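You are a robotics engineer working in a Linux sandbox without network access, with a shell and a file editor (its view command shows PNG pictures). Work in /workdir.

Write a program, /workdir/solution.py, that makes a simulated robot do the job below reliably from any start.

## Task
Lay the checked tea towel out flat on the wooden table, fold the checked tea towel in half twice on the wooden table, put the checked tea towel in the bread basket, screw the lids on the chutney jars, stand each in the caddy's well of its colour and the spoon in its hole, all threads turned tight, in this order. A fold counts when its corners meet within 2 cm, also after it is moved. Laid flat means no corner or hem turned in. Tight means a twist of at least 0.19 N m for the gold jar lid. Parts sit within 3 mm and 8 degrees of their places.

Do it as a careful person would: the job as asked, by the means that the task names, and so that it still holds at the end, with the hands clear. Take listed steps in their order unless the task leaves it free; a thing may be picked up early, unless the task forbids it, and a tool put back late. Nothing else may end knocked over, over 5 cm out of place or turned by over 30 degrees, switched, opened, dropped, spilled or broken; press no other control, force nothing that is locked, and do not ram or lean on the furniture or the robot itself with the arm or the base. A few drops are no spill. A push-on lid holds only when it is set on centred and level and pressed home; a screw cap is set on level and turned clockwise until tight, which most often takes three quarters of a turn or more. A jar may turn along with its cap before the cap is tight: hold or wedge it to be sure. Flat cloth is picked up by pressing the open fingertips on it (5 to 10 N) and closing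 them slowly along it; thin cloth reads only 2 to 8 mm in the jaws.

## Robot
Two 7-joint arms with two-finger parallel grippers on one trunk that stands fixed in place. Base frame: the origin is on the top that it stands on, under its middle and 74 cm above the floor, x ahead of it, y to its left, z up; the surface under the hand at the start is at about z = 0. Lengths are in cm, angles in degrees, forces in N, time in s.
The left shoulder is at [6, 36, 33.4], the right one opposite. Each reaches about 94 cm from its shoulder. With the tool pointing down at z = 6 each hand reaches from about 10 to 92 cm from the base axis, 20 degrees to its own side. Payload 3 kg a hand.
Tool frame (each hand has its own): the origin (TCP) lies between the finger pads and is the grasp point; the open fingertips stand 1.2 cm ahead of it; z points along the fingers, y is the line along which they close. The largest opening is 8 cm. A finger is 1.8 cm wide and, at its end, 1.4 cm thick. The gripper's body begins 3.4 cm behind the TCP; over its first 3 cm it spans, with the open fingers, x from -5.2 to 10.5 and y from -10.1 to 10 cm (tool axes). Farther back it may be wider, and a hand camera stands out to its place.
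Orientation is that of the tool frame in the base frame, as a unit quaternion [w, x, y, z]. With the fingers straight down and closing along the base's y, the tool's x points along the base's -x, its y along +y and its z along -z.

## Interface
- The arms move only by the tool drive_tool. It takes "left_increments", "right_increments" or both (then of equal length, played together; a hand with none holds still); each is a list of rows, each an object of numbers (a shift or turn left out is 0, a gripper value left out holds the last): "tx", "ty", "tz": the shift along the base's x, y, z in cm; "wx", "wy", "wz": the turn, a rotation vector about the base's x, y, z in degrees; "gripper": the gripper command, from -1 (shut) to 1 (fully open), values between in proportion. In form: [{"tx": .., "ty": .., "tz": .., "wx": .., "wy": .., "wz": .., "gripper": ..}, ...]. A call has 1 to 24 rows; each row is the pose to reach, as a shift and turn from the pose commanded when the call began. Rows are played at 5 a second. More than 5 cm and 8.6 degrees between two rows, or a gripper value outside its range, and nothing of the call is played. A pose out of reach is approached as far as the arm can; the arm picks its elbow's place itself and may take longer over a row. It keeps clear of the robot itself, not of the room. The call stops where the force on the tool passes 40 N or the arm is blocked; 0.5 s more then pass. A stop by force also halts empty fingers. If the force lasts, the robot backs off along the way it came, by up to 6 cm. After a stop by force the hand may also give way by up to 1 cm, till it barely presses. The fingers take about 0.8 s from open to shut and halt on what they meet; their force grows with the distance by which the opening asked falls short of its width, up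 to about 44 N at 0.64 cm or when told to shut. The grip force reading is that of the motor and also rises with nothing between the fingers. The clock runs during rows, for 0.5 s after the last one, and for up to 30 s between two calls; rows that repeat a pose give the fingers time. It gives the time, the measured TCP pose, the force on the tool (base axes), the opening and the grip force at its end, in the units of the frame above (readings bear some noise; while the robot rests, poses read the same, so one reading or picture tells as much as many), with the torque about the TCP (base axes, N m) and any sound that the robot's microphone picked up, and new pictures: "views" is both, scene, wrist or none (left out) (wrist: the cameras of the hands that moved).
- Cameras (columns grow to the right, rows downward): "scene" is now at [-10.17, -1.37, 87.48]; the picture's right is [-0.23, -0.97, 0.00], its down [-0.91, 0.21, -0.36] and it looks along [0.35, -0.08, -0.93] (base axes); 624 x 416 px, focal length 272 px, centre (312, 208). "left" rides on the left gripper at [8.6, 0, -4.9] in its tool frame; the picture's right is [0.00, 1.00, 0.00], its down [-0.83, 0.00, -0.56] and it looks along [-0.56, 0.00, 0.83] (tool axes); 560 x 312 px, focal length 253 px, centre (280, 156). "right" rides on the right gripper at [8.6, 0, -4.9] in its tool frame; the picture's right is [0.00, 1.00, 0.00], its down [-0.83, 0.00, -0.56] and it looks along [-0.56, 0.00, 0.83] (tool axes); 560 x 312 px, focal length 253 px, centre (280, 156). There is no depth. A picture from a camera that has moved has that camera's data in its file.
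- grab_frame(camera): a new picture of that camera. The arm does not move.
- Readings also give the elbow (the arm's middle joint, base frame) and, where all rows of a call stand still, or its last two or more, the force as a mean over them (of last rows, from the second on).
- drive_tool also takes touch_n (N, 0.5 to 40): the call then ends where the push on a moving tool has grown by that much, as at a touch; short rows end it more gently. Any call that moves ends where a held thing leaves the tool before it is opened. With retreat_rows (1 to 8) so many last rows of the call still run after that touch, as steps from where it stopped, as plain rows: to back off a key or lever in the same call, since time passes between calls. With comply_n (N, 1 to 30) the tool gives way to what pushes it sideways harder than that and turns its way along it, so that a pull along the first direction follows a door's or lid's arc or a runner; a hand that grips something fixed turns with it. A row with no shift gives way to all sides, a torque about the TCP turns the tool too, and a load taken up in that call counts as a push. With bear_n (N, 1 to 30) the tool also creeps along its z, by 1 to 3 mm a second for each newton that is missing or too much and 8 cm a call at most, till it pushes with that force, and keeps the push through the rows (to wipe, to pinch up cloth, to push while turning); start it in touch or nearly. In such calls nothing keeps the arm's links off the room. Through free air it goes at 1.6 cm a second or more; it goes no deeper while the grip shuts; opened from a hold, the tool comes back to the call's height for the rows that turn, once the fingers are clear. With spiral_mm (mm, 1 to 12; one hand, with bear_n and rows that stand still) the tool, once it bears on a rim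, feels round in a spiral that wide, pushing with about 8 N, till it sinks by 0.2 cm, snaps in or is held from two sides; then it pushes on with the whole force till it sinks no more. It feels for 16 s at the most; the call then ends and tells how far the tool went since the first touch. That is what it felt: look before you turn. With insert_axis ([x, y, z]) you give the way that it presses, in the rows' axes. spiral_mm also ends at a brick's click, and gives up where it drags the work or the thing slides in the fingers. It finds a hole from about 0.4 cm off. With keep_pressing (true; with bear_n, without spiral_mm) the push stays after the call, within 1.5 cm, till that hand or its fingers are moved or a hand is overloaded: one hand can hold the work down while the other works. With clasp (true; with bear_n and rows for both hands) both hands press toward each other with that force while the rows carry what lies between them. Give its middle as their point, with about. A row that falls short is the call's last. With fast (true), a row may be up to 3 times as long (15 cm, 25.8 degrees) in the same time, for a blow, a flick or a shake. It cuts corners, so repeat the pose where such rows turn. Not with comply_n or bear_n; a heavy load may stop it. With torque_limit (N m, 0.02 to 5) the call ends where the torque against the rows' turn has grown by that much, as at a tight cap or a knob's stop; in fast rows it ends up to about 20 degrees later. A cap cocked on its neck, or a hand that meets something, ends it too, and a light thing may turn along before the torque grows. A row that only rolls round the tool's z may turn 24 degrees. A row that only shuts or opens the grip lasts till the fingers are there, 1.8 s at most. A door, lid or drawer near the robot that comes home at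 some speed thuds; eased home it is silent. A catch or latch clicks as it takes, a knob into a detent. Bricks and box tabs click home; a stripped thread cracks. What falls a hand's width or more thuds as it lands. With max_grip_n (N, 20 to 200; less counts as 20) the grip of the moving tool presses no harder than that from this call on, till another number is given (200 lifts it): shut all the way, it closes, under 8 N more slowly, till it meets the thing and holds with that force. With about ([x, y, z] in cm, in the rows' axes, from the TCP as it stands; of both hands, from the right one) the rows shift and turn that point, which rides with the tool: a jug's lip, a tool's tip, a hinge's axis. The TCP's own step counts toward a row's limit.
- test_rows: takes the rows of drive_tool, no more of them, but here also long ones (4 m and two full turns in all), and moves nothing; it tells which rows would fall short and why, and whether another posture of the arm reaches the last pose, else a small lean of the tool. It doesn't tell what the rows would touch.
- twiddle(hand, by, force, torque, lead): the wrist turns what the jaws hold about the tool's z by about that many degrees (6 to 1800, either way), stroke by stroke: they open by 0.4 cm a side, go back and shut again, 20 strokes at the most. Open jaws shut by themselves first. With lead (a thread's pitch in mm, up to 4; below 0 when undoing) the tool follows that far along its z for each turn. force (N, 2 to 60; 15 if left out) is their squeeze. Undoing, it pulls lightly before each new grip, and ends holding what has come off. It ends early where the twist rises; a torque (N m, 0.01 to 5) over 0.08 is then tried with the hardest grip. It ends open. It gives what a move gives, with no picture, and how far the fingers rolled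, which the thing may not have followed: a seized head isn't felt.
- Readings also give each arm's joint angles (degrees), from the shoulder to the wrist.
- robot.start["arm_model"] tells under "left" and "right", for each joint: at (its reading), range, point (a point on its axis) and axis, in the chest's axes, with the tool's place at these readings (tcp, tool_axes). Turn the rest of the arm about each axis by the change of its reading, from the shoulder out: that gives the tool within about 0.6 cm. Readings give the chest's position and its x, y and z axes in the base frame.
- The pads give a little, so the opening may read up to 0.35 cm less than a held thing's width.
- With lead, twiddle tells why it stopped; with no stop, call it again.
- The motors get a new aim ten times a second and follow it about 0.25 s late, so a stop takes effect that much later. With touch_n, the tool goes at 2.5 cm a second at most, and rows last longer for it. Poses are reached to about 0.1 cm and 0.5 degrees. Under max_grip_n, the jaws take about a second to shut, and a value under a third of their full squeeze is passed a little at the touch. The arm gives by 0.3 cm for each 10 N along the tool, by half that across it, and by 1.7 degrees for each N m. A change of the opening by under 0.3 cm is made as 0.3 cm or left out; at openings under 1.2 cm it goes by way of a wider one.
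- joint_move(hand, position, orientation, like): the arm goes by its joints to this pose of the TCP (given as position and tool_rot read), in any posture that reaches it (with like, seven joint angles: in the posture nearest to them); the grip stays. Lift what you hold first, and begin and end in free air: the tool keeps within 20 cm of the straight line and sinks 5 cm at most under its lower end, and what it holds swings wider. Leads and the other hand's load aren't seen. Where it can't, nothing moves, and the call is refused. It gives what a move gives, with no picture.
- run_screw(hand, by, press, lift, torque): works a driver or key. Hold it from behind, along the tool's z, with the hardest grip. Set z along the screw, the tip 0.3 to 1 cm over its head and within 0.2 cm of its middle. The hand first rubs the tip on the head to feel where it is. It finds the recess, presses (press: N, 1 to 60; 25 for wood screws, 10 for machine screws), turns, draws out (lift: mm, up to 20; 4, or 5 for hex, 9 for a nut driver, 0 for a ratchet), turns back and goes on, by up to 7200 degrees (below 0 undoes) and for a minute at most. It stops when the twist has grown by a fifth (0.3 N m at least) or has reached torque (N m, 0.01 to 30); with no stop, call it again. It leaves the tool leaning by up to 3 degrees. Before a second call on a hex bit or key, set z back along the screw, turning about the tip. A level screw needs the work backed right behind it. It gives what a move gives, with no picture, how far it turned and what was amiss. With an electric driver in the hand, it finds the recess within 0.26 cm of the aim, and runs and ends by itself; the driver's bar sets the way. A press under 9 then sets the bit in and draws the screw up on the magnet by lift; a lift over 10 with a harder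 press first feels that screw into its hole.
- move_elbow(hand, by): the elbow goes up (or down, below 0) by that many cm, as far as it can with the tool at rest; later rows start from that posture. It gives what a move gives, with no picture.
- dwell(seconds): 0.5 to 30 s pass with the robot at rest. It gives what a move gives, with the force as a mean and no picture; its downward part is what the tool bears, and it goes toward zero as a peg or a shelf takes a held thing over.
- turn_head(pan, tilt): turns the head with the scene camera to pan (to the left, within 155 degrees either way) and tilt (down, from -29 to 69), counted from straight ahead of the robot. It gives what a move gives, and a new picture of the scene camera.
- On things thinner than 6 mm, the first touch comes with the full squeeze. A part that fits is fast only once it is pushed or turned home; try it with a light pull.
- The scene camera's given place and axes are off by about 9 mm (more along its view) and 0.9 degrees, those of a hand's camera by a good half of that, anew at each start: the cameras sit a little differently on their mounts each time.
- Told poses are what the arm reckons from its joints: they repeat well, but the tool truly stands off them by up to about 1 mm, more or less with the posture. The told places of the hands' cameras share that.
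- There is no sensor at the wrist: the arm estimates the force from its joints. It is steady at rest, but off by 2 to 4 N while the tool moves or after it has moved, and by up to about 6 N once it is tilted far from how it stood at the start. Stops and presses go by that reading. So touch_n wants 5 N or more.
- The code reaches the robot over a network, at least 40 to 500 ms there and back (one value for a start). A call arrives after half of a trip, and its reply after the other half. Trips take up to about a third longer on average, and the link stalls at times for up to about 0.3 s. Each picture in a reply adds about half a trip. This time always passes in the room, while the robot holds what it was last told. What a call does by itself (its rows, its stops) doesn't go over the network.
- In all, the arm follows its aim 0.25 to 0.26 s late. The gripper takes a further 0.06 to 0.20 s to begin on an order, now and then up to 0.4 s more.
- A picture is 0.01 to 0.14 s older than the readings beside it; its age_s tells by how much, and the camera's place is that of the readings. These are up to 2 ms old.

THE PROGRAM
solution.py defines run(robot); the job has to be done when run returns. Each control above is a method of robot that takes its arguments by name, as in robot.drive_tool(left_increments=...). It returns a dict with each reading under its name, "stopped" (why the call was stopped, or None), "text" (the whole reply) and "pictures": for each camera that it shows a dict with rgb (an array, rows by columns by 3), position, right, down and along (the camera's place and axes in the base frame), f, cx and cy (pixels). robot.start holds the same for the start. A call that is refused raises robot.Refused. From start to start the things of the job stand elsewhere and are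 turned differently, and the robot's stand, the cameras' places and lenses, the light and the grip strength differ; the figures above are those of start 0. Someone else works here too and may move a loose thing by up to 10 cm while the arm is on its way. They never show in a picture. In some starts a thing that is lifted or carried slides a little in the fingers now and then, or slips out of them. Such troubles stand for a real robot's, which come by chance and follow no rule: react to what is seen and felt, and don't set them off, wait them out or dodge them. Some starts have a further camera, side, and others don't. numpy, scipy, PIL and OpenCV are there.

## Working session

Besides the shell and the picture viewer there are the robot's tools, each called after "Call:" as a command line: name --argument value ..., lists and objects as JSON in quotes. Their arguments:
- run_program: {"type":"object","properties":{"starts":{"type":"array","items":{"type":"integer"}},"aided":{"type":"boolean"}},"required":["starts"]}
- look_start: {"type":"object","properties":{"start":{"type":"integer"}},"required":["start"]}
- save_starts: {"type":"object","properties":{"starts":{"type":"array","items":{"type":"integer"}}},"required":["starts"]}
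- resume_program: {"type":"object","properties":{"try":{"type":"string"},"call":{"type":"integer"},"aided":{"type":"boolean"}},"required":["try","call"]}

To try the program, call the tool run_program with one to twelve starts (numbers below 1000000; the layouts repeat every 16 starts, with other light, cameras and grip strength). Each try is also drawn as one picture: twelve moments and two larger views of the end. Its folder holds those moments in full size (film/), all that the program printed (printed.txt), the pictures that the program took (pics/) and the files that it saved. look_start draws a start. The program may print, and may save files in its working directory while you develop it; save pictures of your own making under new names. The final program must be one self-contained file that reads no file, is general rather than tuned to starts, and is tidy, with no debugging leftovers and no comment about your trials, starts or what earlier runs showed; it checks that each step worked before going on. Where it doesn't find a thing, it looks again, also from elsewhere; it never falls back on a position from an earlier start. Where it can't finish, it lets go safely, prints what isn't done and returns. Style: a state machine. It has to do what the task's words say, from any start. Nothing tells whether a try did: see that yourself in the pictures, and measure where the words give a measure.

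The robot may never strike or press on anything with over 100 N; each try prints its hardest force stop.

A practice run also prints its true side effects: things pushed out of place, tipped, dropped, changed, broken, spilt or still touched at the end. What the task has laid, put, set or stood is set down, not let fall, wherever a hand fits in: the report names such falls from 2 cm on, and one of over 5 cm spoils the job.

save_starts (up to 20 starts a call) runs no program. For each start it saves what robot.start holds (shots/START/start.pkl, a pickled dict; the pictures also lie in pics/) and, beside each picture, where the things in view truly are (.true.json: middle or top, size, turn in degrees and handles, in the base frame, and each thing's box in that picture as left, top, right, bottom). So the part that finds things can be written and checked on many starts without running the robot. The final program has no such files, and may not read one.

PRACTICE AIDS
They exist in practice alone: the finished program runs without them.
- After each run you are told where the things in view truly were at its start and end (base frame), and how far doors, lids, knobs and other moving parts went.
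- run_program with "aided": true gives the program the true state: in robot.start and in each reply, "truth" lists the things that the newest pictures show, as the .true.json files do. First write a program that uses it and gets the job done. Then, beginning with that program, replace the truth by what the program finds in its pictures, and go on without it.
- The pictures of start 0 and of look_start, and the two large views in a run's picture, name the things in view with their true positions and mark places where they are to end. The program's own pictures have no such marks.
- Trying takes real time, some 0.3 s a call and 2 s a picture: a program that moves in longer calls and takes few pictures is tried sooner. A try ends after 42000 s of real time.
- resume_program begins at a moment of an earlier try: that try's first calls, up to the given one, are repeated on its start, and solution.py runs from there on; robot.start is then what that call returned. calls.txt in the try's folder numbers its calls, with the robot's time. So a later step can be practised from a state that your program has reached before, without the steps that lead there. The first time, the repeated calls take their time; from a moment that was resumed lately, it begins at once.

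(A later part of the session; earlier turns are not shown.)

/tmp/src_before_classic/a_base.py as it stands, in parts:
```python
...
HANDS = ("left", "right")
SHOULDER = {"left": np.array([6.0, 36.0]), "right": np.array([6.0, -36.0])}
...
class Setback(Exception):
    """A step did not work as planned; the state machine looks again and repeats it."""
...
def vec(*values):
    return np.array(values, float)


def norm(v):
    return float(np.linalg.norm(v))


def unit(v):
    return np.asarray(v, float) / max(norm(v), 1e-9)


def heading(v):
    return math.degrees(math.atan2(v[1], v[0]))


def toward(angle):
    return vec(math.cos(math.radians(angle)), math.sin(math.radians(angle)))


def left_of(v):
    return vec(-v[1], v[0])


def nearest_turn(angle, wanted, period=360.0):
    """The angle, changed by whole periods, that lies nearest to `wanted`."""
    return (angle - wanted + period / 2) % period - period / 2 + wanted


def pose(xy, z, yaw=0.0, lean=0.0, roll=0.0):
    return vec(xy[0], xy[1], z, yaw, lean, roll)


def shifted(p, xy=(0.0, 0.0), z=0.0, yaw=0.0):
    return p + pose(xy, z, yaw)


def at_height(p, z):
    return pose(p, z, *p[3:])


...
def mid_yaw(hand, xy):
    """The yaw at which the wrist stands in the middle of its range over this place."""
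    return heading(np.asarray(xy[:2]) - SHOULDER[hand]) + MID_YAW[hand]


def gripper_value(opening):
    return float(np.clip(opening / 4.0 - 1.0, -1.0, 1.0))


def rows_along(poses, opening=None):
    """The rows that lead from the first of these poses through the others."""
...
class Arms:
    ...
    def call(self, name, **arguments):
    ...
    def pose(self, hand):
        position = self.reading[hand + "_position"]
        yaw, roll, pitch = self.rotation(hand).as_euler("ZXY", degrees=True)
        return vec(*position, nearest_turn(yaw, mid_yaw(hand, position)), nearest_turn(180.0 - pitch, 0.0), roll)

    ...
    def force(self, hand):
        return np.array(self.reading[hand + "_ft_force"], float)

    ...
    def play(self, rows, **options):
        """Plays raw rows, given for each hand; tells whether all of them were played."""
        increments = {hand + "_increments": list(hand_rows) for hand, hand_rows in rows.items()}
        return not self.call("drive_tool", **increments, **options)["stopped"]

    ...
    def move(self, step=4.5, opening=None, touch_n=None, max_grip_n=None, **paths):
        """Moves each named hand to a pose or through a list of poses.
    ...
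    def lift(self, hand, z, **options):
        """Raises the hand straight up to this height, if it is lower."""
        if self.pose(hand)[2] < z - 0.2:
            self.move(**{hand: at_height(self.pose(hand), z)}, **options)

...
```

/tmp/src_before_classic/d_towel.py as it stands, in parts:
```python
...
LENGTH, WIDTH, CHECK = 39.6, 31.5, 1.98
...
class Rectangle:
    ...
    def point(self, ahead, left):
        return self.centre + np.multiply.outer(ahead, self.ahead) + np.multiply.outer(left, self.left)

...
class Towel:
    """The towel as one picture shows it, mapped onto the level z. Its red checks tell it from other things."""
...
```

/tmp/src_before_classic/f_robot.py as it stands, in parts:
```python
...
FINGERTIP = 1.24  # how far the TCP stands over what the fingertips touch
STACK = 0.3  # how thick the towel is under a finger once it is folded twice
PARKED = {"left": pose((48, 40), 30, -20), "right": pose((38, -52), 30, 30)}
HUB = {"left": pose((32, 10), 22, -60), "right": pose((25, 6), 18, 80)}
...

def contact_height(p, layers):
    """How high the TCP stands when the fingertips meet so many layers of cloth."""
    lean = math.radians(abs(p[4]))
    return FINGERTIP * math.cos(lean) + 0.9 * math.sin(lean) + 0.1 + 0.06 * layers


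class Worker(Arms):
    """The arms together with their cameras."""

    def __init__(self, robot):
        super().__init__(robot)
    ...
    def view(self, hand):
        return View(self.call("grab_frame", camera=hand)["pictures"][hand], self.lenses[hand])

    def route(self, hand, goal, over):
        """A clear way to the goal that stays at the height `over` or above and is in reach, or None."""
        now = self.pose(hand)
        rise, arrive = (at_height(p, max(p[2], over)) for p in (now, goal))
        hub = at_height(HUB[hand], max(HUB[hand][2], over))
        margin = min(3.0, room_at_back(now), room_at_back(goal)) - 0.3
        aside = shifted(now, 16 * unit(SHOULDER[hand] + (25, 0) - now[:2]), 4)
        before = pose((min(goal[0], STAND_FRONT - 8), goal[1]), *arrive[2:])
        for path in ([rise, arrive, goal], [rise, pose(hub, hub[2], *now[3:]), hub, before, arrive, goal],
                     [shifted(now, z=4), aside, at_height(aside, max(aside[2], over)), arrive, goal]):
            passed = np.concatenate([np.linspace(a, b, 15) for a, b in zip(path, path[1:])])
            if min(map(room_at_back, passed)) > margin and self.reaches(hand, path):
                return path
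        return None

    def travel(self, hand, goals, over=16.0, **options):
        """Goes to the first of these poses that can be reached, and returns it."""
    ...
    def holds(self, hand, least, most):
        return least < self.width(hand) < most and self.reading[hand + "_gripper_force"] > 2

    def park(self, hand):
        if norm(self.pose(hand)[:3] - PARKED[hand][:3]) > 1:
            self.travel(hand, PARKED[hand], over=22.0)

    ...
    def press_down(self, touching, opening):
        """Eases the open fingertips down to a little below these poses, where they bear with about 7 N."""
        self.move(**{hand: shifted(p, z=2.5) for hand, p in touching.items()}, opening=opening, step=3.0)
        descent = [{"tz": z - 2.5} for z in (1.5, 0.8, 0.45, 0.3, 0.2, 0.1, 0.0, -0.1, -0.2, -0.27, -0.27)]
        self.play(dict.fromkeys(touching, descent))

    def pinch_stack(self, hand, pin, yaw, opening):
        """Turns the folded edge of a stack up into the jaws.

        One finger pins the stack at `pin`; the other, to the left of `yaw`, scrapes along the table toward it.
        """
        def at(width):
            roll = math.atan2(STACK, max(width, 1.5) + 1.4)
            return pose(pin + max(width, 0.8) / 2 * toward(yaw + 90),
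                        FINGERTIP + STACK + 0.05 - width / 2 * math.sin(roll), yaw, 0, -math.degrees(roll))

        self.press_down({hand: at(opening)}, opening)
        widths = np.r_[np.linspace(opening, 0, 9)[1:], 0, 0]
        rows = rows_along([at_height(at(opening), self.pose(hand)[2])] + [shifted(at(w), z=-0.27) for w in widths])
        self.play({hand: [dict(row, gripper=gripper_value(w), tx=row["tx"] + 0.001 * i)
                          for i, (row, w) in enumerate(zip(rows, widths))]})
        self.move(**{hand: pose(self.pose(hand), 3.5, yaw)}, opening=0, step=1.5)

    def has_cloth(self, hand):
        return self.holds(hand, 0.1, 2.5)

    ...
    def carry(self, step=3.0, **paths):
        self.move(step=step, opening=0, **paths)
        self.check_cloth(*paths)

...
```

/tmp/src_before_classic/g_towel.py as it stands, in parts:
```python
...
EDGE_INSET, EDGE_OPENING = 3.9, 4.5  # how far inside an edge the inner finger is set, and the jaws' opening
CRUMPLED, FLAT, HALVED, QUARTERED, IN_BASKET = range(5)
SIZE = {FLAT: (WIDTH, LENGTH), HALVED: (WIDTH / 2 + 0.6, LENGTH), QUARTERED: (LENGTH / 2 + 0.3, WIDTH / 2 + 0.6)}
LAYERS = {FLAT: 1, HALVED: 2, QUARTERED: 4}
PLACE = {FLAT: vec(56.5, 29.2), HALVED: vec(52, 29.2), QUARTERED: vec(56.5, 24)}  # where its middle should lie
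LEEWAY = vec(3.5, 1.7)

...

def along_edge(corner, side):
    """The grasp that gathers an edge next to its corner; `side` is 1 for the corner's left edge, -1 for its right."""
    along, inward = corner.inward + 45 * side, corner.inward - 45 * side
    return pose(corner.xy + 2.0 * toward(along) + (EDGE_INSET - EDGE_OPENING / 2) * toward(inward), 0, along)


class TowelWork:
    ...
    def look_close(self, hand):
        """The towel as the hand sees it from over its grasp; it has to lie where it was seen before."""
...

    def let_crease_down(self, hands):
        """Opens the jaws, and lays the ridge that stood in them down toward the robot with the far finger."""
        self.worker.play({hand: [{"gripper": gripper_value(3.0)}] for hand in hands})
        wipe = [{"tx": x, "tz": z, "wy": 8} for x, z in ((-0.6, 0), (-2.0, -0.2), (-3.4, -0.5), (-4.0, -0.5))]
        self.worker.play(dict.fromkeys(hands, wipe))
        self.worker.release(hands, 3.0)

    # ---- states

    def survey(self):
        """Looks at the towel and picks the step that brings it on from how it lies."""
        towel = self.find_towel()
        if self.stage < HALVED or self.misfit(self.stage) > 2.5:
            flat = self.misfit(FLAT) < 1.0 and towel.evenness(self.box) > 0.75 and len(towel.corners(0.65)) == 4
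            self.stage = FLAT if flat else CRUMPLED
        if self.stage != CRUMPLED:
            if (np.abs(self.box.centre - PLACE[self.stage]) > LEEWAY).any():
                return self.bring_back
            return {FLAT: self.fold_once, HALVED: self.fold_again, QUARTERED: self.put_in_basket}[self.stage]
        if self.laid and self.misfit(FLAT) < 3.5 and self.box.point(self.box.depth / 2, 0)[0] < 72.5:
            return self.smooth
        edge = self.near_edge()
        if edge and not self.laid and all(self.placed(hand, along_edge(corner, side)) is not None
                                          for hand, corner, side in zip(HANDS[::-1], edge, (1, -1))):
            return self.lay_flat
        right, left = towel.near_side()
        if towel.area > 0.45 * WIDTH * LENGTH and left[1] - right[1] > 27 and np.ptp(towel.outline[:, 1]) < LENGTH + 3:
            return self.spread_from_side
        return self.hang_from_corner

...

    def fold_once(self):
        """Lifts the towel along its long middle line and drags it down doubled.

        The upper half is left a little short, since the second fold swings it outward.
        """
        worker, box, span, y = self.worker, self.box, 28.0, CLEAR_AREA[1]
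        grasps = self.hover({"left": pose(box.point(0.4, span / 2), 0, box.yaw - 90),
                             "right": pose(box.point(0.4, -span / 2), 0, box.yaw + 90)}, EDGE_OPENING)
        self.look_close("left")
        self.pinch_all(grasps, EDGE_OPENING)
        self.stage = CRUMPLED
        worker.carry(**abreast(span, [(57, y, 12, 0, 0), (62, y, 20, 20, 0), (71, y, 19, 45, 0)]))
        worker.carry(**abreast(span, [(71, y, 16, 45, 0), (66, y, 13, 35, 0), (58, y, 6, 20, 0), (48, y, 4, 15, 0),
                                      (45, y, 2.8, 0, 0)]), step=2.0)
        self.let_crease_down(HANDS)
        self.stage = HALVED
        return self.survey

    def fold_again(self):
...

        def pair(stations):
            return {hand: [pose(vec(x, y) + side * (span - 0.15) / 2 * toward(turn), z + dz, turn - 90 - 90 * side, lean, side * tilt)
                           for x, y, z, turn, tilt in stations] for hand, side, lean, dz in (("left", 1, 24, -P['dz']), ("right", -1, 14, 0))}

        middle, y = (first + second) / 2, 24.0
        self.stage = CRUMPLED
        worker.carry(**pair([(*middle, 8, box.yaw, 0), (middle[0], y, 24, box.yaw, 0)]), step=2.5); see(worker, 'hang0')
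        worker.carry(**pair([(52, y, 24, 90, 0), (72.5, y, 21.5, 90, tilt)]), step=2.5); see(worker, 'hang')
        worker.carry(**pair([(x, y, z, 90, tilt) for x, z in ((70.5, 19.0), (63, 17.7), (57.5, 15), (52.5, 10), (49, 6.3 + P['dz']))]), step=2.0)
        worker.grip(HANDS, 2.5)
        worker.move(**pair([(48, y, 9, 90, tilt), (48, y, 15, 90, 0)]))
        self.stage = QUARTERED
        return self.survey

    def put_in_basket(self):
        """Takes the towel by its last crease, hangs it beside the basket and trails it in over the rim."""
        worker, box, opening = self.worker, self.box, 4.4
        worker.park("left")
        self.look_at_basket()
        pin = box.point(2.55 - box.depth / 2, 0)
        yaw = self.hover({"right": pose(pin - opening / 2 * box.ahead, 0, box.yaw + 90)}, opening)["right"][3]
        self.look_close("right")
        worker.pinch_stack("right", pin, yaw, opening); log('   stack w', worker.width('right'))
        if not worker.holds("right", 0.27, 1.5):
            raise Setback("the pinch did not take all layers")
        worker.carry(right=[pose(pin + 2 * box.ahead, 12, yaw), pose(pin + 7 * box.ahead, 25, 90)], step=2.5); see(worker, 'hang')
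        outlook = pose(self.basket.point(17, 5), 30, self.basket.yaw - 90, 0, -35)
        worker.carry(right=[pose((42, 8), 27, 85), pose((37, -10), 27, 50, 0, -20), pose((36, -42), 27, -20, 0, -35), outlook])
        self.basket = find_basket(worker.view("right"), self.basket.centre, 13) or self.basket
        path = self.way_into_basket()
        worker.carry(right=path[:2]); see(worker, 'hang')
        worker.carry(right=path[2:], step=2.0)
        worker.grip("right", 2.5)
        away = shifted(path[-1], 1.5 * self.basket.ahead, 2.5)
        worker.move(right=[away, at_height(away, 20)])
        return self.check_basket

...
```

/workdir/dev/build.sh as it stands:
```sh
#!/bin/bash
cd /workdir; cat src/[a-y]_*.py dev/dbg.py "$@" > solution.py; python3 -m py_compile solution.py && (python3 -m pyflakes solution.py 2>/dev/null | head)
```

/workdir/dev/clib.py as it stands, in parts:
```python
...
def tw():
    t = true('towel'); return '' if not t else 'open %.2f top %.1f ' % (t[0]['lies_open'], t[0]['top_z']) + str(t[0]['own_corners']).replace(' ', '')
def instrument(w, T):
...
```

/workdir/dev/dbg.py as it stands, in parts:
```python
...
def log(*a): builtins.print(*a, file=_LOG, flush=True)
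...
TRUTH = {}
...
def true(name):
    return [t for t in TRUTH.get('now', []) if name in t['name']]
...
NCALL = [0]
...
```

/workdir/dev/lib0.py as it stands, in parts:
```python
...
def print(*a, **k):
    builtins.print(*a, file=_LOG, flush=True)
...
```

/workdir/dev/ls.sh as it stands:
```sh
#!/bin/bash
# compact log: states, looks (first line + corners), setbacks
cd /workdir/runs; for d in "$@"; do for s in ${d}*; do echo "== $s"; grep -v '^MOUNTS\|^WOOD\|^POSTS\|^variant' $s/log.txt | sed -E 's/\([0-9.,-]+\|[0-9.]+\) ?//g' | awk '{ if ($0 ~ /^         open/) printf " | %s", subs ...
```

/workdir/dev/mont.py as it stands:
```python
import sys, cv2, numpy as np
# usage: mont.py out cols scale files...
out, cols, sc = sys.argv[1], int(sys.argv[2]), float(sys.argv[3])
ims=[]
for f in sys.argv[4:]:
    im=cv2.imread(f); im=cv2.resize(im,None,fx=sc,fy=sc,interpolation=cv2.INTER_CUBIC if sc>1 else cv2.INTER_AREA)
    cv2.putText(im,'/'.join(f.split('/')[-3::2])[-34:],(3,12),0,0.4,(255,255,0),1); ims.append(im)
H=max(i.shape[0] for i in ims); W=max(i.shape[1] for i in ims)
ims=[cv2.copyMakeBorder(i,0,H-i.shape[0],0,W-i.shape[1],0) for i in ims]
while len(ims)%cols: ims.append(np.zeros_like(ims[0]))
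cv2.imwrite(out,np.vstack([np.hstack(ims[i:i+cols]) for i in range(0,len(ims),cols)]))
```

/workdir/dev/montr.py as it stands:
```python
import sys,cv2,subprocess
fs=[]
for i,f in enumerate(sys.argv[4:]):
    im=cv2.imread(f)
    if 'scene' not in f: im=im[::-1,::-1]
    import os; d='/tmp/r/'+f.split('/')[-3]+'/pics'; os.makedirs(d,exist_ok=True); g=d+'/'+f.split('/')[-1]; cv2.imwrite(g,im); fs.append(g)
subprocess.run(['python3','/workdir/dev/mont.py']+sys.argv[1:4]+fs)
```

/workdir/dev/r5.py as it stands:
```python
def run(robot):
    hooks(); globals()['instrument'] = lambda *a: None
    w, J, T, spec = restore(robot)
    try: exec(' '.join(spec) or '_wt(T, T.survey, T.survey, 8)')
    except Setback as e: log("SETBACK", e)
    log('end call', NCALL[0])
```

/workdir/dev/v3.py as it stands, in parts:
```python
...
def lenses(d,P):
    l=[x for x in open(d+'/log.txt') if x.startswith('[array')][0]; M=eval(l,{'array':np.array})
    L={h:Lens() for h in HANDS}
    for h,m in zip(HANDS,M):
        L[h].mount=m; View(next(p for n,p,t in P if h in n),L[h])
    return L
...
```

```bash
cd /workdir && python3 - <<'E'
import re
p='src/f_robot.py'; s=open(p).read()
s=s.replace('''STACK = 0.3  # how thick the towel is under a finger once it is folded twice
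''','''PLY = 0.12  # how thick one layer of cloth is
''')
s=s.replace('''def contact_height(p, layers):
    """How high the TCP stands when the fingertips meet so many layers of cloth."""
    lean = math.radians(abs(p[4]))
    return FINGERTIP * math.cos(lean) + 0.9 * math.sin(lean) + 0.1 + 0.06 * layers
''','''def contact_height(p, layers):
    """How high the TCP stands when the fingertips meet so many layers of cloth."""
    lean = math.radians(abs(p[4]))
    return FINGERTIP * math.cos(lean) + 0.9 * math.sin(lean) + 0.04 + PLY * layers


def tipped(p, direction, angle):
    """The pose rolled so that the fingers tip toward this direction, which lowers the finger on the other side."""
    return pose(p, p[2], p[3], p[4], math.copysign(angle, direction @ toward(p[3] + 90)))
''')
a=s.index('    def pinch_stack'); b=s.index('    def has_cloth')
s=s[:a]+'''    def scoop(self, pins, outward, opening, layers):
        """Takes up all layers at an edge of the towel.

        One finger pins them at the place given for the hand, while the other one, on the `outward`
        side, scrapes along the table toward it.
        """
        def at(pin, width):
            roll = math.atan2(0.04 + PLY * layers, max(width, 1.5) + 1.4)
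            z = contact_height(pin, layers) - width / 2 * math.sin(roll)
            return tipped(pose(pin[:2] + max(width, 0.8) / 2 * outward, z, *pin[3:]), -outward, math.degrees(roll))

        self.press_down({hand: at(pin, opening) for hand, pin in pins.items()}, opening)
        widths = np.r_[np.linspace(opening, 0, 11)[1:], 0, 0]
        self.play_grips({hand: [at(pin, opening)] + [shifted(at(pin, width), z=-0.2) for width in widths]
                         for hand, pin in pins.items()}, widths)
        self.move(**{hand: pose(self.pose(hand), 3.5, *pin[3:]) for hand, pin in pins.items()}, opening=0, step=1.5)

    def play_grips(self, paths, widths):
        """Goes from the first pose of each path through the others, a row each, with these openings of the jaws."""
        return self.play({hand: [dict(row, gripper=gripper_value(width), tx=row["tx"] + 0.001 * i)
                                 for i, (row, width) in enumerate(zip(rows_along(path), widths))]
                          for hand, path in paths.items()})

'''+s[b:]
s=s.replace('''        aside = shifted(now, 16 * unit(SHOULDER[hand] + (25, 0) - now[:2]), 4)
''','''        retreats = [shifted(now, shift, 4) for shift in (16 * unit(SHOULDER[hand] + (25, 0) - now[:2]), (-18, 0))]
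''').replace('''                     [shifted(now, z=4), aside, at_height(aside, max(aside[2], over)), arrive, goal]):''',
'''                     *([shifted(now, z=2), p, at_height(p, max(p[2], over)), arrive, goal] for p in retreats)):''')
open(p,'w').write(s)

p='src/g_towel.py'; s=open(p).read()
s=s.replace('''SIZE = {FLAT: (WIDTH, LENGTH), HALVED: (WIDTH / 2 + 0.6, LENGTH), QUARTERED: (LENGTH / 2 + 0.3, WIDTH / 2 + 0.6)}''',
'''SIZE = {FLAT: (WIDTH, LENGTH), HALVED: (WIDTH / 2 + 0.5, LENGTH + 0.3), QUARTERED: (WIDTH / 2 + 0.6, LENGTH / 2 + 0.6)}''')
s=s.replace('''PLACE = {FLAT: vec(56.5, 29.2), HALVED: vec(52, 29.2), QUARTERED: vec(56.5, 24)}  # where its middle should lie
LEEWAY = vec(3.5, 1.7)''','''PLACE = {FLAT: vec(57.8, 30.0), HALVED: vec(52.8, 32.2), QUARTERED: vec(51.5, 25.5)}  # where its middle should lie
LEEWAY = {FLAT: vec(1.2, 1.0), HALVED: vec(1.0, 0.7), QUARTERED: vec(3.0, 2.5)}
FLAP = 4.3  # how much cloth a fold takes into the jaws''')
s=s.replace('> LEEWAY).any()','> LEEWAY[self.stage]).any()')
a=s.index('    def let_crease_down'); b=s.index('    # ---- states')
s=s[:a]+'''    def fold_over(self, way, length, breadth, holds, top):
        """Takes the edge from which `way` points into the towel, and lays it on the opposite one.

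        `holds` gives for each hand how far left of the middle it takes hold, and its lean at the
        start and at the end. The lift to the height `top` draws the opposite edge within reach.
        """
        worker, layers = self.worker, LAYERS[self.stage]
        origin = self.box.centre - length / 2 * way

        def at(hand, along, z, done):
            side, *leans = holds[hand]
            xy = origin + along * way + side * left_of(way)
            yaw = nearest_turn(heading(-side * left_of(way)), mid_yaw(hand, xy))
            return pose(xy, z, yaw, np.interp(done, (0, 1), leans))

        def paths(stations):
            return {hand: [at(hand, *station) for station in stations] for hand in HANDS}

        for hand in HANDS:
            worker.travel(hand, at(hand, FLAP - 2.75, 12, 0), over=14, opening=5.5)
        self.look_close("left")
        worker.scoop({hand: at(hand, FLAP, 0, 0) for hand in HANDS}, -way, 5.5, layers)
        if not all(worker.holds(hand, 0.1 if layers == 1 else 0.42, 2.0) for hand in HANDS):
            raise Setback("the pinch did not take all layers")
        self.stage, stage = CRUMPLED, self.stage
        worker.carry(**paths([(FLAP, 8, 0), (2.5, 0.6 * top, 0.5), (2.0, top, 1)]), step=2.5)
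        end, way = self.far_edge(origin + (length / 2 + 1.5) * way, way, breadth)
        origin, radius, low = end - length / 2 * way, length / 2 - FLAP, 2.2 + 2 * PLY * layers
        worker.carry(**paths([(along * radius, FINGERTIP + up * radius, 1) for along, up in ((0.05, 1.17), (0.43, 0.97), (0.81, 0.5))]
                             + [(radius - 0.7, low + 2, 1), (radius, low, 1)]), step=2.0)
        self.wipe_open({hand: at(hand, radius, low, 1) for hand in HANDS}, way, 2 * layers)
        self.stage, self.place = stage + 1, end - length / 4 * way

    def far_edge(self, guess, way, breadth):
        """The middle of the edge that trails on the table, and the direction toward it, from its corners."""
        towels = [Towel(self.worker.view(hand), guess, breadth / 2 + 8, last_row=np.inf) for hand in HANDS]
        corners = sorted((corner for towel in towels if towel.found for corner in towel.corners(0.5)),
                         key=lambda corner: -corner.likeness)
        ends = {}
        for side, corner in itertools.product((-1, 1), corners):
            if (norm(corner.xy - guess - side * breadth / 2 * left_of(way)) < 6
                    and abs(nearest_turn(corner.inward - heading(-way) - 45 * side, 0)) < 15):
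                ends.setdefault(side, corner)
        if len(ends) == 2:
            return (ends[1].xy + ends[-1].xy) / 2, left_of(unit(ends[-1].xy - ends[1].xy))
        for side, corner in ends.items():
            way = -toward(corner.inward - 45 * side)
            return corner.xy - side * breadth / 2 * left_of(way), way
        raise Setback("the edge to fold onto is not to be seen")

    def wipe_open(self, holds, way, layers):
        """Lets go of a folded-over edge; the trailing finger wipes its turned-back hem open and presses it."""
        steps = [(-0.6, 0.7, 1.5), (-1.2, 0.7, 3.5), (-1.6, 0.7, 5.5), (-1.6, 0.6, 7.0), (-1.6, 0.5, 7.0)]
        steps += [(along, 0.12, 6.0 - along) for along in np.linspace(-1, 3.3, 6)]
        steps += [(3.3, up, 2.7) for up in (0, -0.15, -0.3, -0.4, -0.4, 1.0, 3.0)]

        def at(p, along, up, width, roll):
            z = contact_height(p, layers) + up + (width / 2 + 1.4) * math.sin(math.radians(roll))
            return tipped(pose(p[:2] + (along + width / 2 - 1.2 * math.sin(math.radians(roll))) * way, z, *p[3:]), way, roll)

        self.worker.play_grips({hand: [p] + [at(p, *step, min(2.0 * i, 6.0)) for i, step in enumerate(steps, 1)]
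                                for hand, p in holds.items()}, [width for _, _, width in steps])
        self.worker.move(**{hand: shifted(self.worker.pose(hand), -3 * way, 8) for hand in holds})

'''+s[b:]
a=s.index('    def fold_once'); b=s.index('    def put_in_basket')
s=s[:a]+'''    def fold_once(self):
        """Lays the near edge on the far one."""
        reach = LENGTH / 2 - 2.3
        self.fold_over(self.box.ahead, WIDTH, LENGTH, {"left": (reach, 0, 0), "right": (-reach, 0, -15)}, 18.5)
        return self.survey

    def fold_again(self):
        """Lays the strip's right end on its left one. The hands lean apart to keep the wrists clear of each other."""
        self.worker.move(left=[pose((58, 36), 30, -90), pose((58, 34), 20, self.box.yaw - 180, 22)])
        self.fold_over(self.box.left, LENGTH, self.box.depth, {"left": (-6.4, 22, 22), "right": (6.2, 14, 14)}, 26.5)
        return self.survey

'''+s[b:]
a=s.index('        pin = box.point(2.55'); b=s.index('        outlook = pose(')
s=s[:a]+'''        pin = pose(box.point(0, 2.7 - box.breadth / 2), 0, box.yaw + 180)
        worker.travel("right", shifted(pin, -opening / 2 * box.left, 13), over=14, opening=opening)
        self.look_close("right")
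        worker.scoop({"right": pin}, -box.left, opening, 4)
        if not worker.holds("right", 0.27, 1.5):
            raise Setback("the pinch did not take all layers")
        worker.carry(right=[shifted(pin, 1.5 * box.left, 12), pose(pin[:2] + (-4, 3), 25, 170)], step=2.5)
'''+s[b:]
s=s.replace('''right=[pose((42, 8), 27, 85), pose((37, -10), 27, 50, 0, -20)''','''right=[pose((42, 8), 27, 110), pose((37, -10), 27, 50, 0, -20)''')
s=s.replace("; see(worker, 'hang')","")
# short-edge pinch in the first spread
s=s.replace('''def along_edge(corner, side):
    """The grasp that gathers an edge next to its corner; `side` is 1 for the corner's left edge, -1 for its right."""
    along, inward = corner.inward + 45 * side, corner.inward - 45 * side
    return pose(corner.xy + 2.0 * toward(along) + (EDGE_INSET - EDGE_OPENING / 2) * toward(inward), 0, along)
''','''def along_edge(corner, side, offset=2.0):
    """The grasp that gathers an edge next to its corner; `side` is 1 for the corner's left edge, -1 for its right."""
    along, inward = corner.inward + 45 * side, corner.inward - 45 * side
    return pose(corner.xy + offset * toward(along) + (EDGE_INSET - EDGE_OPENING / 2) * toward(inward), 0, along)
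''')
open(p,'w').write(s)
E
cat > dev/full.py <<'E'
_run, _wt = run, work_through
def hook(cls, name, after=None):
    f = getattr(cls, name)
    def g(self, *a, **k):
        log(name, getattr(self, 'colour', ''), self.worker.reading['time_s'], 'call', NCALL[0])
        try: r = f(self, *a, **k)
        except Setback as e: log('SETBACK', e); raise
        if after: after(self)
        return r
    g.__name__ = name; setattr(cls, name, g)
def after(cls, name, fn):
    f = getattr(cls, name)
    def g(self, *a, **k):
        r = f(self, *a, **k); fn(self, r, *a); return r
    g.__name__ = name; setattr(cls, name, g)
def hooks():
    instrument(None, None)
    for n in 'survey hang_from_corner stretch_diagonal spread_from_edge spread_from_side lay_flat smooth bring_back fold_once fold_again recover wipe_open fetch'.split():
        if hasattr(TowelWork, n): hook(TowelWork, n)
    hook(TowelWork, 'put_in_basket'); hook(TowelWork, 'check_basket', lambda T: log('   BASKET', T.basket.centre, T.basket.yaw, tw(), spreadc()))
    for n in 'take_spoon cap_jar screw_lid reseat_lid stand_jar stand_spoon check_result recover'.split(): hook(JarWork, n)
    after(Worker, 'scoop', lambda w, r, pins, *a: (log('   scoop', *['%s %s w%.2f' % (h[0], pins[h][:2], w.width(h)) for h in pins]), [w.view(h) for h in pins if VIEWS]))
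    after(TowelWork, 'far_edge', lambda T, r, g, *a: log('   far_edge', g, '->', r[0], '%.1f' % heading(r[1]), tw()))
    _g = Worker.grip
    def grip(self, h, o, **k):
        _g(self, h, o, **k)
        if o == 0: log('   grip', h, self.width(h))
    Worker.grip = grip
    _fb = find_basket
    def fb(view, near, reach):
        r = _fb(view, near, reach); t = [x for x in true('basket') if 'centre' in x]
        log('   basket', r and (r.centre, r.yaw), t and (t[0]['centre'][:2], t[0]['yaw'] + 90)); return r
    globals()['find_basket'] = fb
VIEWS = True
def work_through(work, state, *a):
    if isinstance(work, TowelWork):
        w = work.worker; log('MOUNTS', [l.mount.tolist() for l in w.lenses.values()]); log('WOOD', [l.wood.tolist() for l in w.lenses.values()]); log('POSTS', np.array(work.posts).tolist())
    return _wt(work, state, *a)
def run(robot):
    hooks()
    import traceback, sys; sys.stdout = _LOG
    try: _run(robot)
    except Exception: log(traceback.format_exc()); builtins.print('CRASH', file=sys.__stdout__)
    finally:
        log('end call', NCALL[0], round(time.time() - _T0)); pickle.dump(TRUTH.get('all'), open('truth.pkl', 'wb'))
E
cat > dev/flib.py <<'E'
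def spreadc():
    t = true('towel')
    if not t: return ''
    c = np.array(t[0]['own_corners']); return 'SPREAD %.2f' % np.linalg.norm(c[:, None] - c, axis=2).max()
def see(w, tag):
    w.call('grab_frame', camera='scene'); log('  ', tag, tw(), spreadc())
def go(T, n, state='survey'): _wt(T, getattr(T, state), T.survey, n)
E
cat > dev/resume.txt <<'E'
090_start3 0 1 127 go(T,6)
E
echo 0 > dev/variant.txt; dev/build.sh dev/clib.py dev/flib.py src/z_main.py dev/full.py dev/r5.py; grep -n "call 1[23]" runs/090_start3/log.txt
```

```text
24:survey  225.3 call 127
27:fold_once  234.1 call 132
```

```bash
cd /workdir && sed -i 's/FLAT: vec(57.8, 30.0)/FLAT: vec(58.3, 30.0)/; s/FLAT: vec(1.2, 1.0)/FLAT: vec(0.9, 1.0)/; s/"right": (-reach, 0, -15)/"right": (-reach, 8, -15)/' src/g_towel.py && dev/build.sh dev/clib.py dev/flib.py src/z_main.py dev/full.py dev/r5.py
```

```text
(no output)
```

Call:
resume_program --try "090_start3" --call 127 --aided true

```text
start 3: the program ran to its end; ended at 304 s after 40 calls; force stops 0; side effects: none; picture: runs/099_start3/film.png
truly, at the start (base frame, cm): checked tea towel middle [22.6, -24.2, 1.8], its own corners [[19.6, -16.6, 0.1], [14.1, -22.2, 2.0], [29.0, -35.4, 0.3], [36.9, -20.6, 0.1]], 31% lying open; wooden table top [36.9, -26.2, 0.0], turned -90.0 degrees; wooden caddy middle [20.5, 2.7, 1.2], turned -87.0 degrees; cilantro chutney jar middle [31.0, 18.0, 3.0], turned -86.0 degrees; tomato chutney jar middle [23.2, 17.5, 3.0], turned -86.0 degrees; chutney spoon middle [19.5, 14.1, 6.3], turned -86.0 degrees; gold jar lid middle [15.4, 17.0, 1.1], turned -86.0 degrees; gold jar lid middle [7.7, 16.5, 1.1], turned -86.0 degrees; leaflet middle [65.6, -25.3, 13.3], turned -88.0 degrees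; bread basket middle [21.6, -57.3, 2.0], turned -91.0 degrees
truly, at the end (base frame, cm): checked tea towel middle [53.6, 31.8, 0.2], its own corners [[60.0, 12.3, 1.8], [61.3, 12.2, 0.1], [60.8, 51.8, 0.1], [60.2, 51.4, 1.9]], 51% lying open; wooden table top [36.9, -26.2, 0.0], turned -90.0 degrees; wooden caddy middle [20.5, 2.7, 1.2], turned -87.0 degrees; cilantro chutney jar middle [31.0, 18.0, 3.0], turned -86.0 degrees; tomato chutney jar middle [23.2, 17.5, 3.0], turned -86.0 degrees; chutney spoon middle [19.5, 14.1, 6.3], turned -86.0 degrees; gold jar lid middle [15.4, 17.0, 1.1], turned -86.0 degrees; gold jar lid middle [7.7, 16.5, 1.1], turned -86.0 degrees; bread basket middle [21.6, -57.3, 2.0], turned -91.0 degrees; narrow dish middle [19.3, 17.3, 1.3], turned -86.0 degrees; leaflet middle [65.6, -25.3, 13.3], turned -88.0 degrees
```

```bash
cd /workdir; dev/ls.sh 099
```

```text
== 099_start3

['090_start3', '0', '1', '127', 'go(T,6)']
survey  225.3 call 127
   look l True [54.99 29.35] 31.6x39.8 y0.4 s0.44 e0.92  | open 0.98 top 1.2 [[39.9,9.6,0.2],[70.7,9.5,0.1],[70.5,49.2,0.1],[39.7,48.7,0.1]] 
bring_back  234.4 call 132
survey  243.7 call 137
   look l True [57.97 29.97] 31.9x39.6 y-0.1 s0.45 e0.91  | open 1.00 top 0.9 [[42.4,10.5,0.1],[73.5,10.1,0.1],[73.5,49.8,0.1],[42.5,49.3,0.1]] 
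fold_once  246.4 call 140
   scoop l [46.54 47.48] w0.25 r [46.51 12.48] w0.25
   far_edge [59.47 29.96] -> [61.71 29.67] 0.2 open 0.59 top 19.5 [[44.2,10.2,18.2],[61.5,9.8,0.1],[61.3,49.2,0.1],[44.3,49.4,17.2]]
wipe_open  279.8 call 155
survey  286.0 call 157
   look l True [53.56 29.47] 16.0x40.0 y-0.4 s0.67 e0.84  | open 0.50 top 1.9 [[60.2,10.0,1.8],[61.6,9.9,0.1],[61.5,49.0,0.1],[60.8,48.6,1.9]] 
bring_back  294.7 call 162
end call 167
```

```bash
cd /workdir && ls runs/099_start3/pics/*.png runs/099_start3/film | tr '\n' ' '; python3 dev/montr.py /tmp/m.png 3 0.9 $(ls runs/099_start3/pics/*_{left,right}.png | sort -t/ -k4 | tail -6)
```

```text
runs/099_start3/pics/161_left.png runs/099_start3/pics/169_left.png runs/099_start3/pics/175_left.png runs/099_start3/pics/181_left.png runs/099_start3/pics/182_right.png runs/099_start3/pics/184_left.png runs/099_start3/pics/185_right.png runs/099_start3/pics/195_left.png  runs/099_start3/film: 00_0s.png 01_19s.png 02_39s.png 03_57s.png 04_81s.png 05_101s.png 06_124s.png 07_150s.png 08_180s.png 09_221s.png 10_262s.png 11_304s.png 
```

View /tmp/m.png

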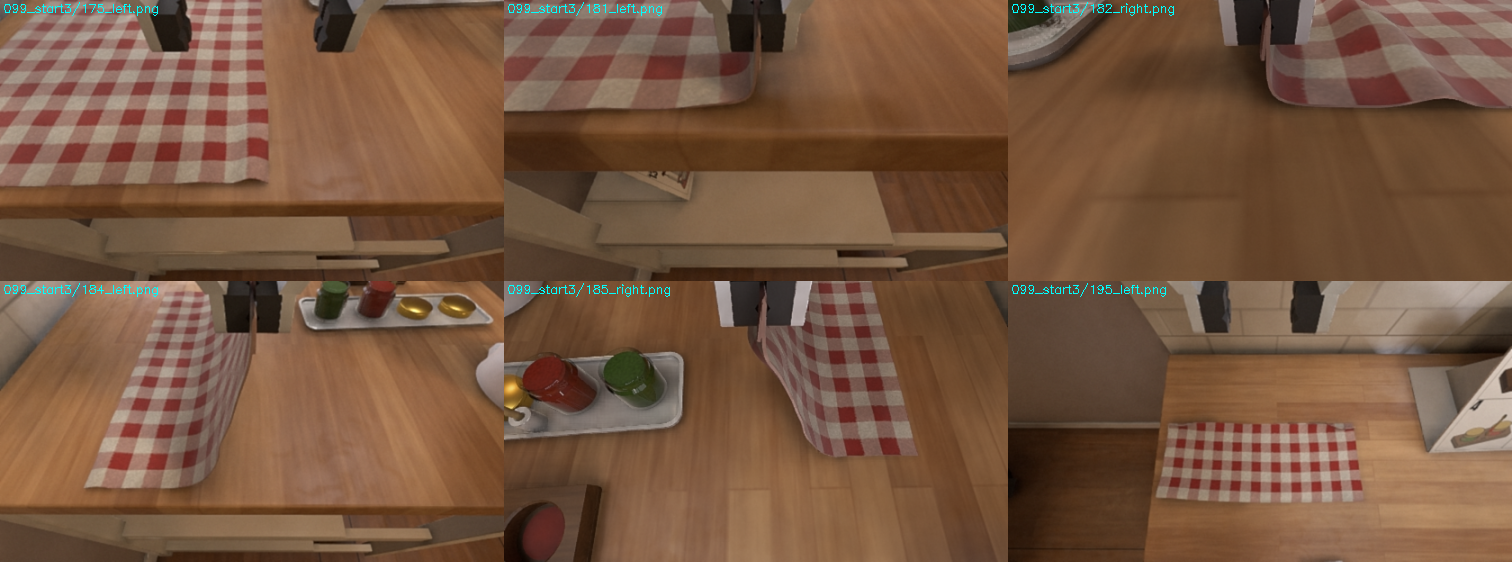

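```bash
cd /workdir && cat > dev/f4.py <<'E'
def corners_true(w):
    w.call('grab_frame', camera='scene'); return np.array(true('towel')[0]['own_corners'])
def iron(w, xy, depth=0.3, t=0, yaw=-90, op=0, hand='left'):
    w.move(**{hand: [at_height(w.pose(hand), 6), pose(xy, 6, yaw)]}, opening=op)
    w.move(**{hand: pose(xy, 2.0, yaw)}, step=1.0); w.move(**{hand: pose(xy, 1.5 - depth, yaw)}, step=0.2)
    if t: w.call('dwell', seconds=t)
    f = w.force(hand); see(w, 'on %s F%.0f' % (xy, f[2])); w.move(**{hand: pose(xy, 6, yaw)}, step=2); w.call('dwell', seconds=0.5); see(w, 'off t=%s' % t)
def exp1(T):
    w = T.worker; w.travel('left', pose((60, 47), 12, -90), over=14)
    iron(w, vec(60.4, 47.9)); iron(w, vec(60.4, 47.9), t=8); iron(w, vec(60.4, 47.9), depth=0.8); iron(w, vec(59.4, 47.9), depth=0.8); iron(w, vec(62.2, 48.5), depth=0.8); w.view('left')
E
echo '090_start3 2 1 162 exp1(T)' > dev/resume.txt; echo 0 > dev/variant.txt; dev/build.sh dev/clib.py dev/flib.py dev/f4.py src/z_main.py dev/full.py dev/r5.py
```

```text
(no output)
```

Call:
resume_program --try "099_start3" --call 162 --aided true

```text
start 3: the program ran to its end; ended at 347 s after 39 calls; force stops 0; side effects: none; picture: runs/100_start3/film.png
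truly, at the start (base frame, cm): checked tea towel middle [22.6, -24.2, 1.8], its own corners [[19.6, -16.6, 0.1], [14.1, -22.2, 2.0], [29.0, -35.4, 0.3], [36.9, -20.6, 0.1]], 31% lying open; wooden table top [36.9, -26.2, 0.0], turned -90.0 degrees; wooden caddy middle [20.5, 2.7, 1.2], turned -87.0 degrees; cilantro chutney jar middle [31.0, 18.0, 3.0], turned -86.0 degrees; tomato chutney jar middle [23.2, 17.5, 3.0], turned -86.0 degrees; chutney spoon middle [19.5, 14.1, 6.3], turned -86.0 degrees; gold jar lid middle [15.4, 17.0, 1.1], turned -86.0 degrees; gold jar lid middle [7.7, 16.5, 1.1], turned -86.0 degrees; leaflet middle [65.6, -25.3, 13.3], turned -88.0 degrees; bread basket middle [21.6, -57.3, 2.0], turned -91.0 degrees
truly, at the end (base frame, cm): checked tea towel middle [53.9, 29.4, 0.2], its own corners [[60.2, 10.0, 1.8], [61.6, 9.9, 0.1], [61.1, 49.3, 0.1], [61.5, 48.8, 1.1]], 50% lying open; wooden table top [36.9, -26.2, 0.0], turned -90.0 degrees; wooden caddy middle [20.5, 2.7, 1.2], turned -87.0 degrees; cilantro chutney jar middle [31.0, 18.0, 3.0], turned -86.0 degrees; tomato chutney jar middle [23.2, 17.5, 3.0], turned -86.0 degrees; chutney spoon middle [19.5, 14.1, 6.3], turned -86.0 degrees; gold jar lid middle [15.4, 17.0, 1.1], turned -86.0 degrees; gold jar lid middle [7.7, 16.5, 1.1], turned -86.0 degrees; bread basket middle [21.6, -57.3, 2.0], turned -91.0 degrees; leaflet middle [68.1, 21.0, -20.2], turned -90.0 degrees; leaflet middle [65.6, -25.3, 13.3], turned -88.0 degrees
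```

```bash
cd /workdir; dev/ls.sh 100
```

```text
== 100_start3

['090_start3', '2', '1', '162', 'exp1(T)']
   on [60.4 47.9] F9 open 0.50 top 1.8 [[60.2,10.0,1.8],[61.6,9.9,0.1],[61.0,49.3,0.1],[61.5,48.8,0.1]] SPREAD 39.40
   off t=0 open 0.50 top 1.8 [[60.2,10.0,1.8],[61.6,9.9,0.1],[60.9,49.2,0.1],[61.3,48.8,1.0]] SPREAD 39.31
   on [60.4 47.9] F7 open 0.50 top 1.8 [[60.2,10.0,1.8],[61.6,9.9,0.1],[61.0,49.3,0.1],[61.6,48.8,0.1]] SPREAD 39.40
   off t=8 open 0.50 top 1.8 [[60.2,10.0,1.8],[61.6,9.9,0.1],[61.0,49.3,0.1],[61.3,48.8,1.1]] SPREAD 39.40
   on [60.4 47.9] F17 open 0.50 top 1.8 [[60.2,10.0,1.8],[61.6,9.9,0.1],[61.1,49.3,0.0],[61.6,48.9,0.1]] SPREAD 39.40
   off t=0 open 0.50 top 1.8 [[60.2,10.0,1.8],[61.6,9.9,0.1],[61.0,49.3,0.1],[61.4,48.8,1.1]] SPREAD 39.40
   on [59.4 47.9] F17 open 0.50 top 1.8 [[60.2,10.0,1.8],[61.6,9.9,0.1],[61.2,49.3,0.1],[61.7,48.8,0.1]] SPREAD 39.40
   off t=0 open 0.50 top 1.8 [[60.2,10.0,1.8],[61.6,9.9,0.1],[61.1,49.3,0.1],[61.4,48.8,1.1]] SPREAD 39.40
   on [62.2 48.5] F16 open 0.50 top 1.8 [[60.2,10.0,1.8],[61.6,9.9,0.1],[61.2,49.3,0.0],[61.8,48.8,0.1]] SPREAD 39.40
   off t=0 open 0.50 top 1.8 [[60.2,10.0,1.8],[61.6,9.9,0.1],[61.1,49.3,0.1],[61.5,48.8,1.1]] SPREAD 39.40
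end call 201
```

```bash
cd /workdir
python3 - <<'E'
p='src/g_towel.py'; s=open(p).read()
s=s.replace('''        self.stage, self.place = stage + 1, end - length / 4 * way
''','''        self.stage, self.place = stage + 1, end - length / 4 * way
        return end, way
''')
s=s.replace('''    # ---- states
''','''    def press_corner(self, xy, way):
        """Strokes a corner of the upper layer down with the left hand's shut fingers."""
        press = pose(xy, 0, heading(way) - 90)
        press[2] = contact_height(press, 2)
        self.worker.travel("left", shifted(press, -2.6 * way, 3), over=10, opening=0)
        self.worker.move(left=[shifted(press, -2.4 * way, 0.6), shifted(press, z=0.15)], step=1.0)
        self.worker.move(left=[shifted(press, z=-0.25), shifted(press, z=0.3)], step=0.3)
        self.worker.lift("left", 8)

    # ---- states
''')
s=s.replace('''        reach = LENGTH / 2 - 2.3
        self.fold_over(self.box.ahead, WIDTH, LENGTH, {"left": (reach, 0, 0), "right": (-reach, 8, -15)}, 18.5)
''','''        holds = {"left": (LENGTH / 2 - 1.3, 0, 0), "right": (2.3 - LENGTH / 2, 8, -15)}
        end, way = self.fold_over(self.box.ahead, WIDTH, LENGTH, holds, 18.5)
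        self.worker.park("right")
        self.press_corner(end - 1.0 * way + (1.0 - LENGTH / 2) * left_of(way), way)
''')
open(p,'w').write(s)
E
echo '090_start3 1 1 137 go(T,8)' > dev/resume.txt; echo 0 > dev/variant.txt; dev/build.sh dev/clib.py dev/flib.py src/z_main.py dev/full.py dev/r5.py; sed -n '/def put_in_basket/,/def way_into/p' src/g_towel.py
```

```text
    def put_in_basket(self):
        """Takes the towel by its last crease, hangs it beside the basket and trails it in over the rim."""
        worker, box, opening = self.worker, self.box, 4.4
        worker.park("left")
        self.look_at_basket()
        pin = pose(box.point(0, 2.7 - box.breadth / 2), 0, box.yaw + 180)
        worker.travel("right", shifted(pin, -opening / 2 * box.left, 13), over=14, opening=opening)
        self.look_close("right")
        worker.scoop({"right": pin}, -box.left, opening, 4)
        if not worker.holds("right", 0.27, 1.5):
            raise Setback("the pinch did not take all layers")
        worker.carry(right=[shifted(pin, 1.5 * box.left, 12), pose(pin[:2] + (-4, 3), 25, 170)], step=2.5)
        outlook = pose(self.basket.point(17, 5), 30, self.basket.yaw - 90, 0, -35)
        worker.carry(right=[pose((42, 8), 27, 110), pose((37, -10), 27, 50, 0, -20), pose((36, -42), 27, -20, 0, -35), outlook])
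        self.basket = find_basket(worker.view("right"), self.basket.centre, 13) or self.basket
        path = self.way_into_basket()
        worker.carry(right=path[:2])
        worker.carry(right=path[2:], step=2.0)
        worker.grip("right", 2.5)
        away = shifted(path[-1], 1.5 * self.basket.ahead, 2.5)
        worker.move(right=[away, at_height(away, 20)])
        return self.check_basket

    def way_into_basket(self):
```

Call:
resume_program --try "099_start3" --call 137 --aided true

```text
start 3: the program ran to its end; ended at 425 s after 88 calls; force stops 0; side effects: none; picture: runs/101_start3/film.png
truly, at the start (base frame, cm): checked tea towel middle [22.6, -24.2, 1.8], its own corners [[19.6, -16.6, 0.1], [14.1, -22.2, 2.0], [29.0, -35.4, 0.3], [36.9, -20.6, 0.1]], 31% lying open; wooden table top [36.9, -26.2, 0.0], turned -90.0 degrees; wooden caddy middle [20.5, 2.7, 1.2], turned -87.0 degrees; cilantro chutney jar middle [31.0, 18.0, 3.0], turned -86.0 degrees; tomato chutney jar middle [23.2, 17.5, 3.0], turned -86.0 degrees; chutney spoon middle [19.5, 14.1, 6.3], turned -86.0 degrees; gold jar lid middle [15.4, 17.0, 1.1], turned -86.0 degrees; gold jar lid middle [7.7, 16.5, 1.1], turned -86.0 degrees; leaflet middle [65.6, -25.3, 13.3], turned -88.0 degrees; bread basket middle [21.6, -57.3, 2.0], turned -91.0 degrees
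truly, at the end (base frame, cm): checked tea towel middle [22.7, -57.6, 1.0], its own corners [[11.9, -52.0, 1.5], [12.9, -52.7, 2.4], [13.4, -53.3, 0.6], [12.5, -50.5, 1.4]], 27% lying open; bread basket top [21.6, -57.3, 0.5], turned -91.0 degrees; wooden caddy middle [20.5, 2.7, 1.2], turned -87.0 degrees; cilantro chutney jar middle [31.0, 18.0, 3.0], turned -86.0 degrees; tomato chutney jar middle [23.2, 17.5, 3.0], turned -86.0 degrees; chutney spoon middle [19.5, 14.1, 6.3], turned -86.0 degrees; gold jar lid middle [15.4, 17.0, 1.1], turned -86.0 degrees; gold jar lid middle [7.7, 16.5, 1.1], turned -86.0 degrees; bread basket middle [21.6, -57.3, 2.0], turned -91.0 degrees
```

```bash
cd /workdir; dev/ls.sh 101
```

```text
== 101_start3

['090_start3', '1', '1', '137', 'go(T,8)']
survey  243.7 call 137
   look l True [57.97 29.96] 31.9x39.6 y-0.1 s0.53 e0.91  | open 1.00 top 0.9 [[42.4,10.5,0.1],[73.5,10.1,0.1],[73.5,49.8,0.1],[42.5,49.3,0.1]] 
fold_once  246.9 call 140
   scoop l [46.54 48.47] w0.25 r [46.5  12.47] w0.25
   far_edge [59.47 29.96] -> [61.57 29.73] 0.2 open 0.59 top 19.4 [[44.1,10.2,18.0],[61.3,10.0,0.1],[61.0,49.3,0.1],[44.2,49.1,17.3]]
wipe_open  278.9 call 155
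survey  298.0 call 164
   look l True [53.29 29.52] 16.0x40.2 y0.2 s0.62 e0.92  | open 0.51 top 1.7 [[61.4,10.0,1.1],[61.5,9.9,0.1],[60.4,49.5,0.1],[61.2,48.4,1.6]] 
bring_back  302.3 call 167
survey  312.2 call 172
   look l True [53.06 31.99] 16.1x40.6 y0.4 s0.80 e0.91  | open 0.52 top 1.6 [[61.1,12.3,1.1],[61.3,12.2,0.1],[60.1,52.0,0.1],[60.8,51.0,1.6]] 
fold_again  316.1 call 175
   scoop l [59.56 16.54] w0.67 r [46.96 16.45] w0.62
   far_edge [53.05 33.49] -> [53.95 33.5 ] 86.7 open 0.25 top 26.9 [[61.0,14.0,25.4],[60.9,13.9,24.7],[60.9,33.2,0.1],[61.5,32.3,1.6]]
wipe_open  352.9 call 192
survey  358.3 call 194
   look l True [53.56 23.93] 16.4x20.3 y-0.2 s0.46 e0.92  | open 0.25 top 2.6 [[61.5,34.0,0.4],[61.5,33.4,1.9],[60.7,33.4,0.1],[61.7,32.7,0.1]] SPREAD 1.97
put_in_basket  371.8 call 202
   basket (array([ 21.5 , -57.25]), -1) ([21.6, -57.3], -1.0)
   scoop r [53.53 16.48] w0.39
   basket (array([ 20.75, -57.  ]), 1) ([21.6, -57.3], -1.0)
end call 225
```

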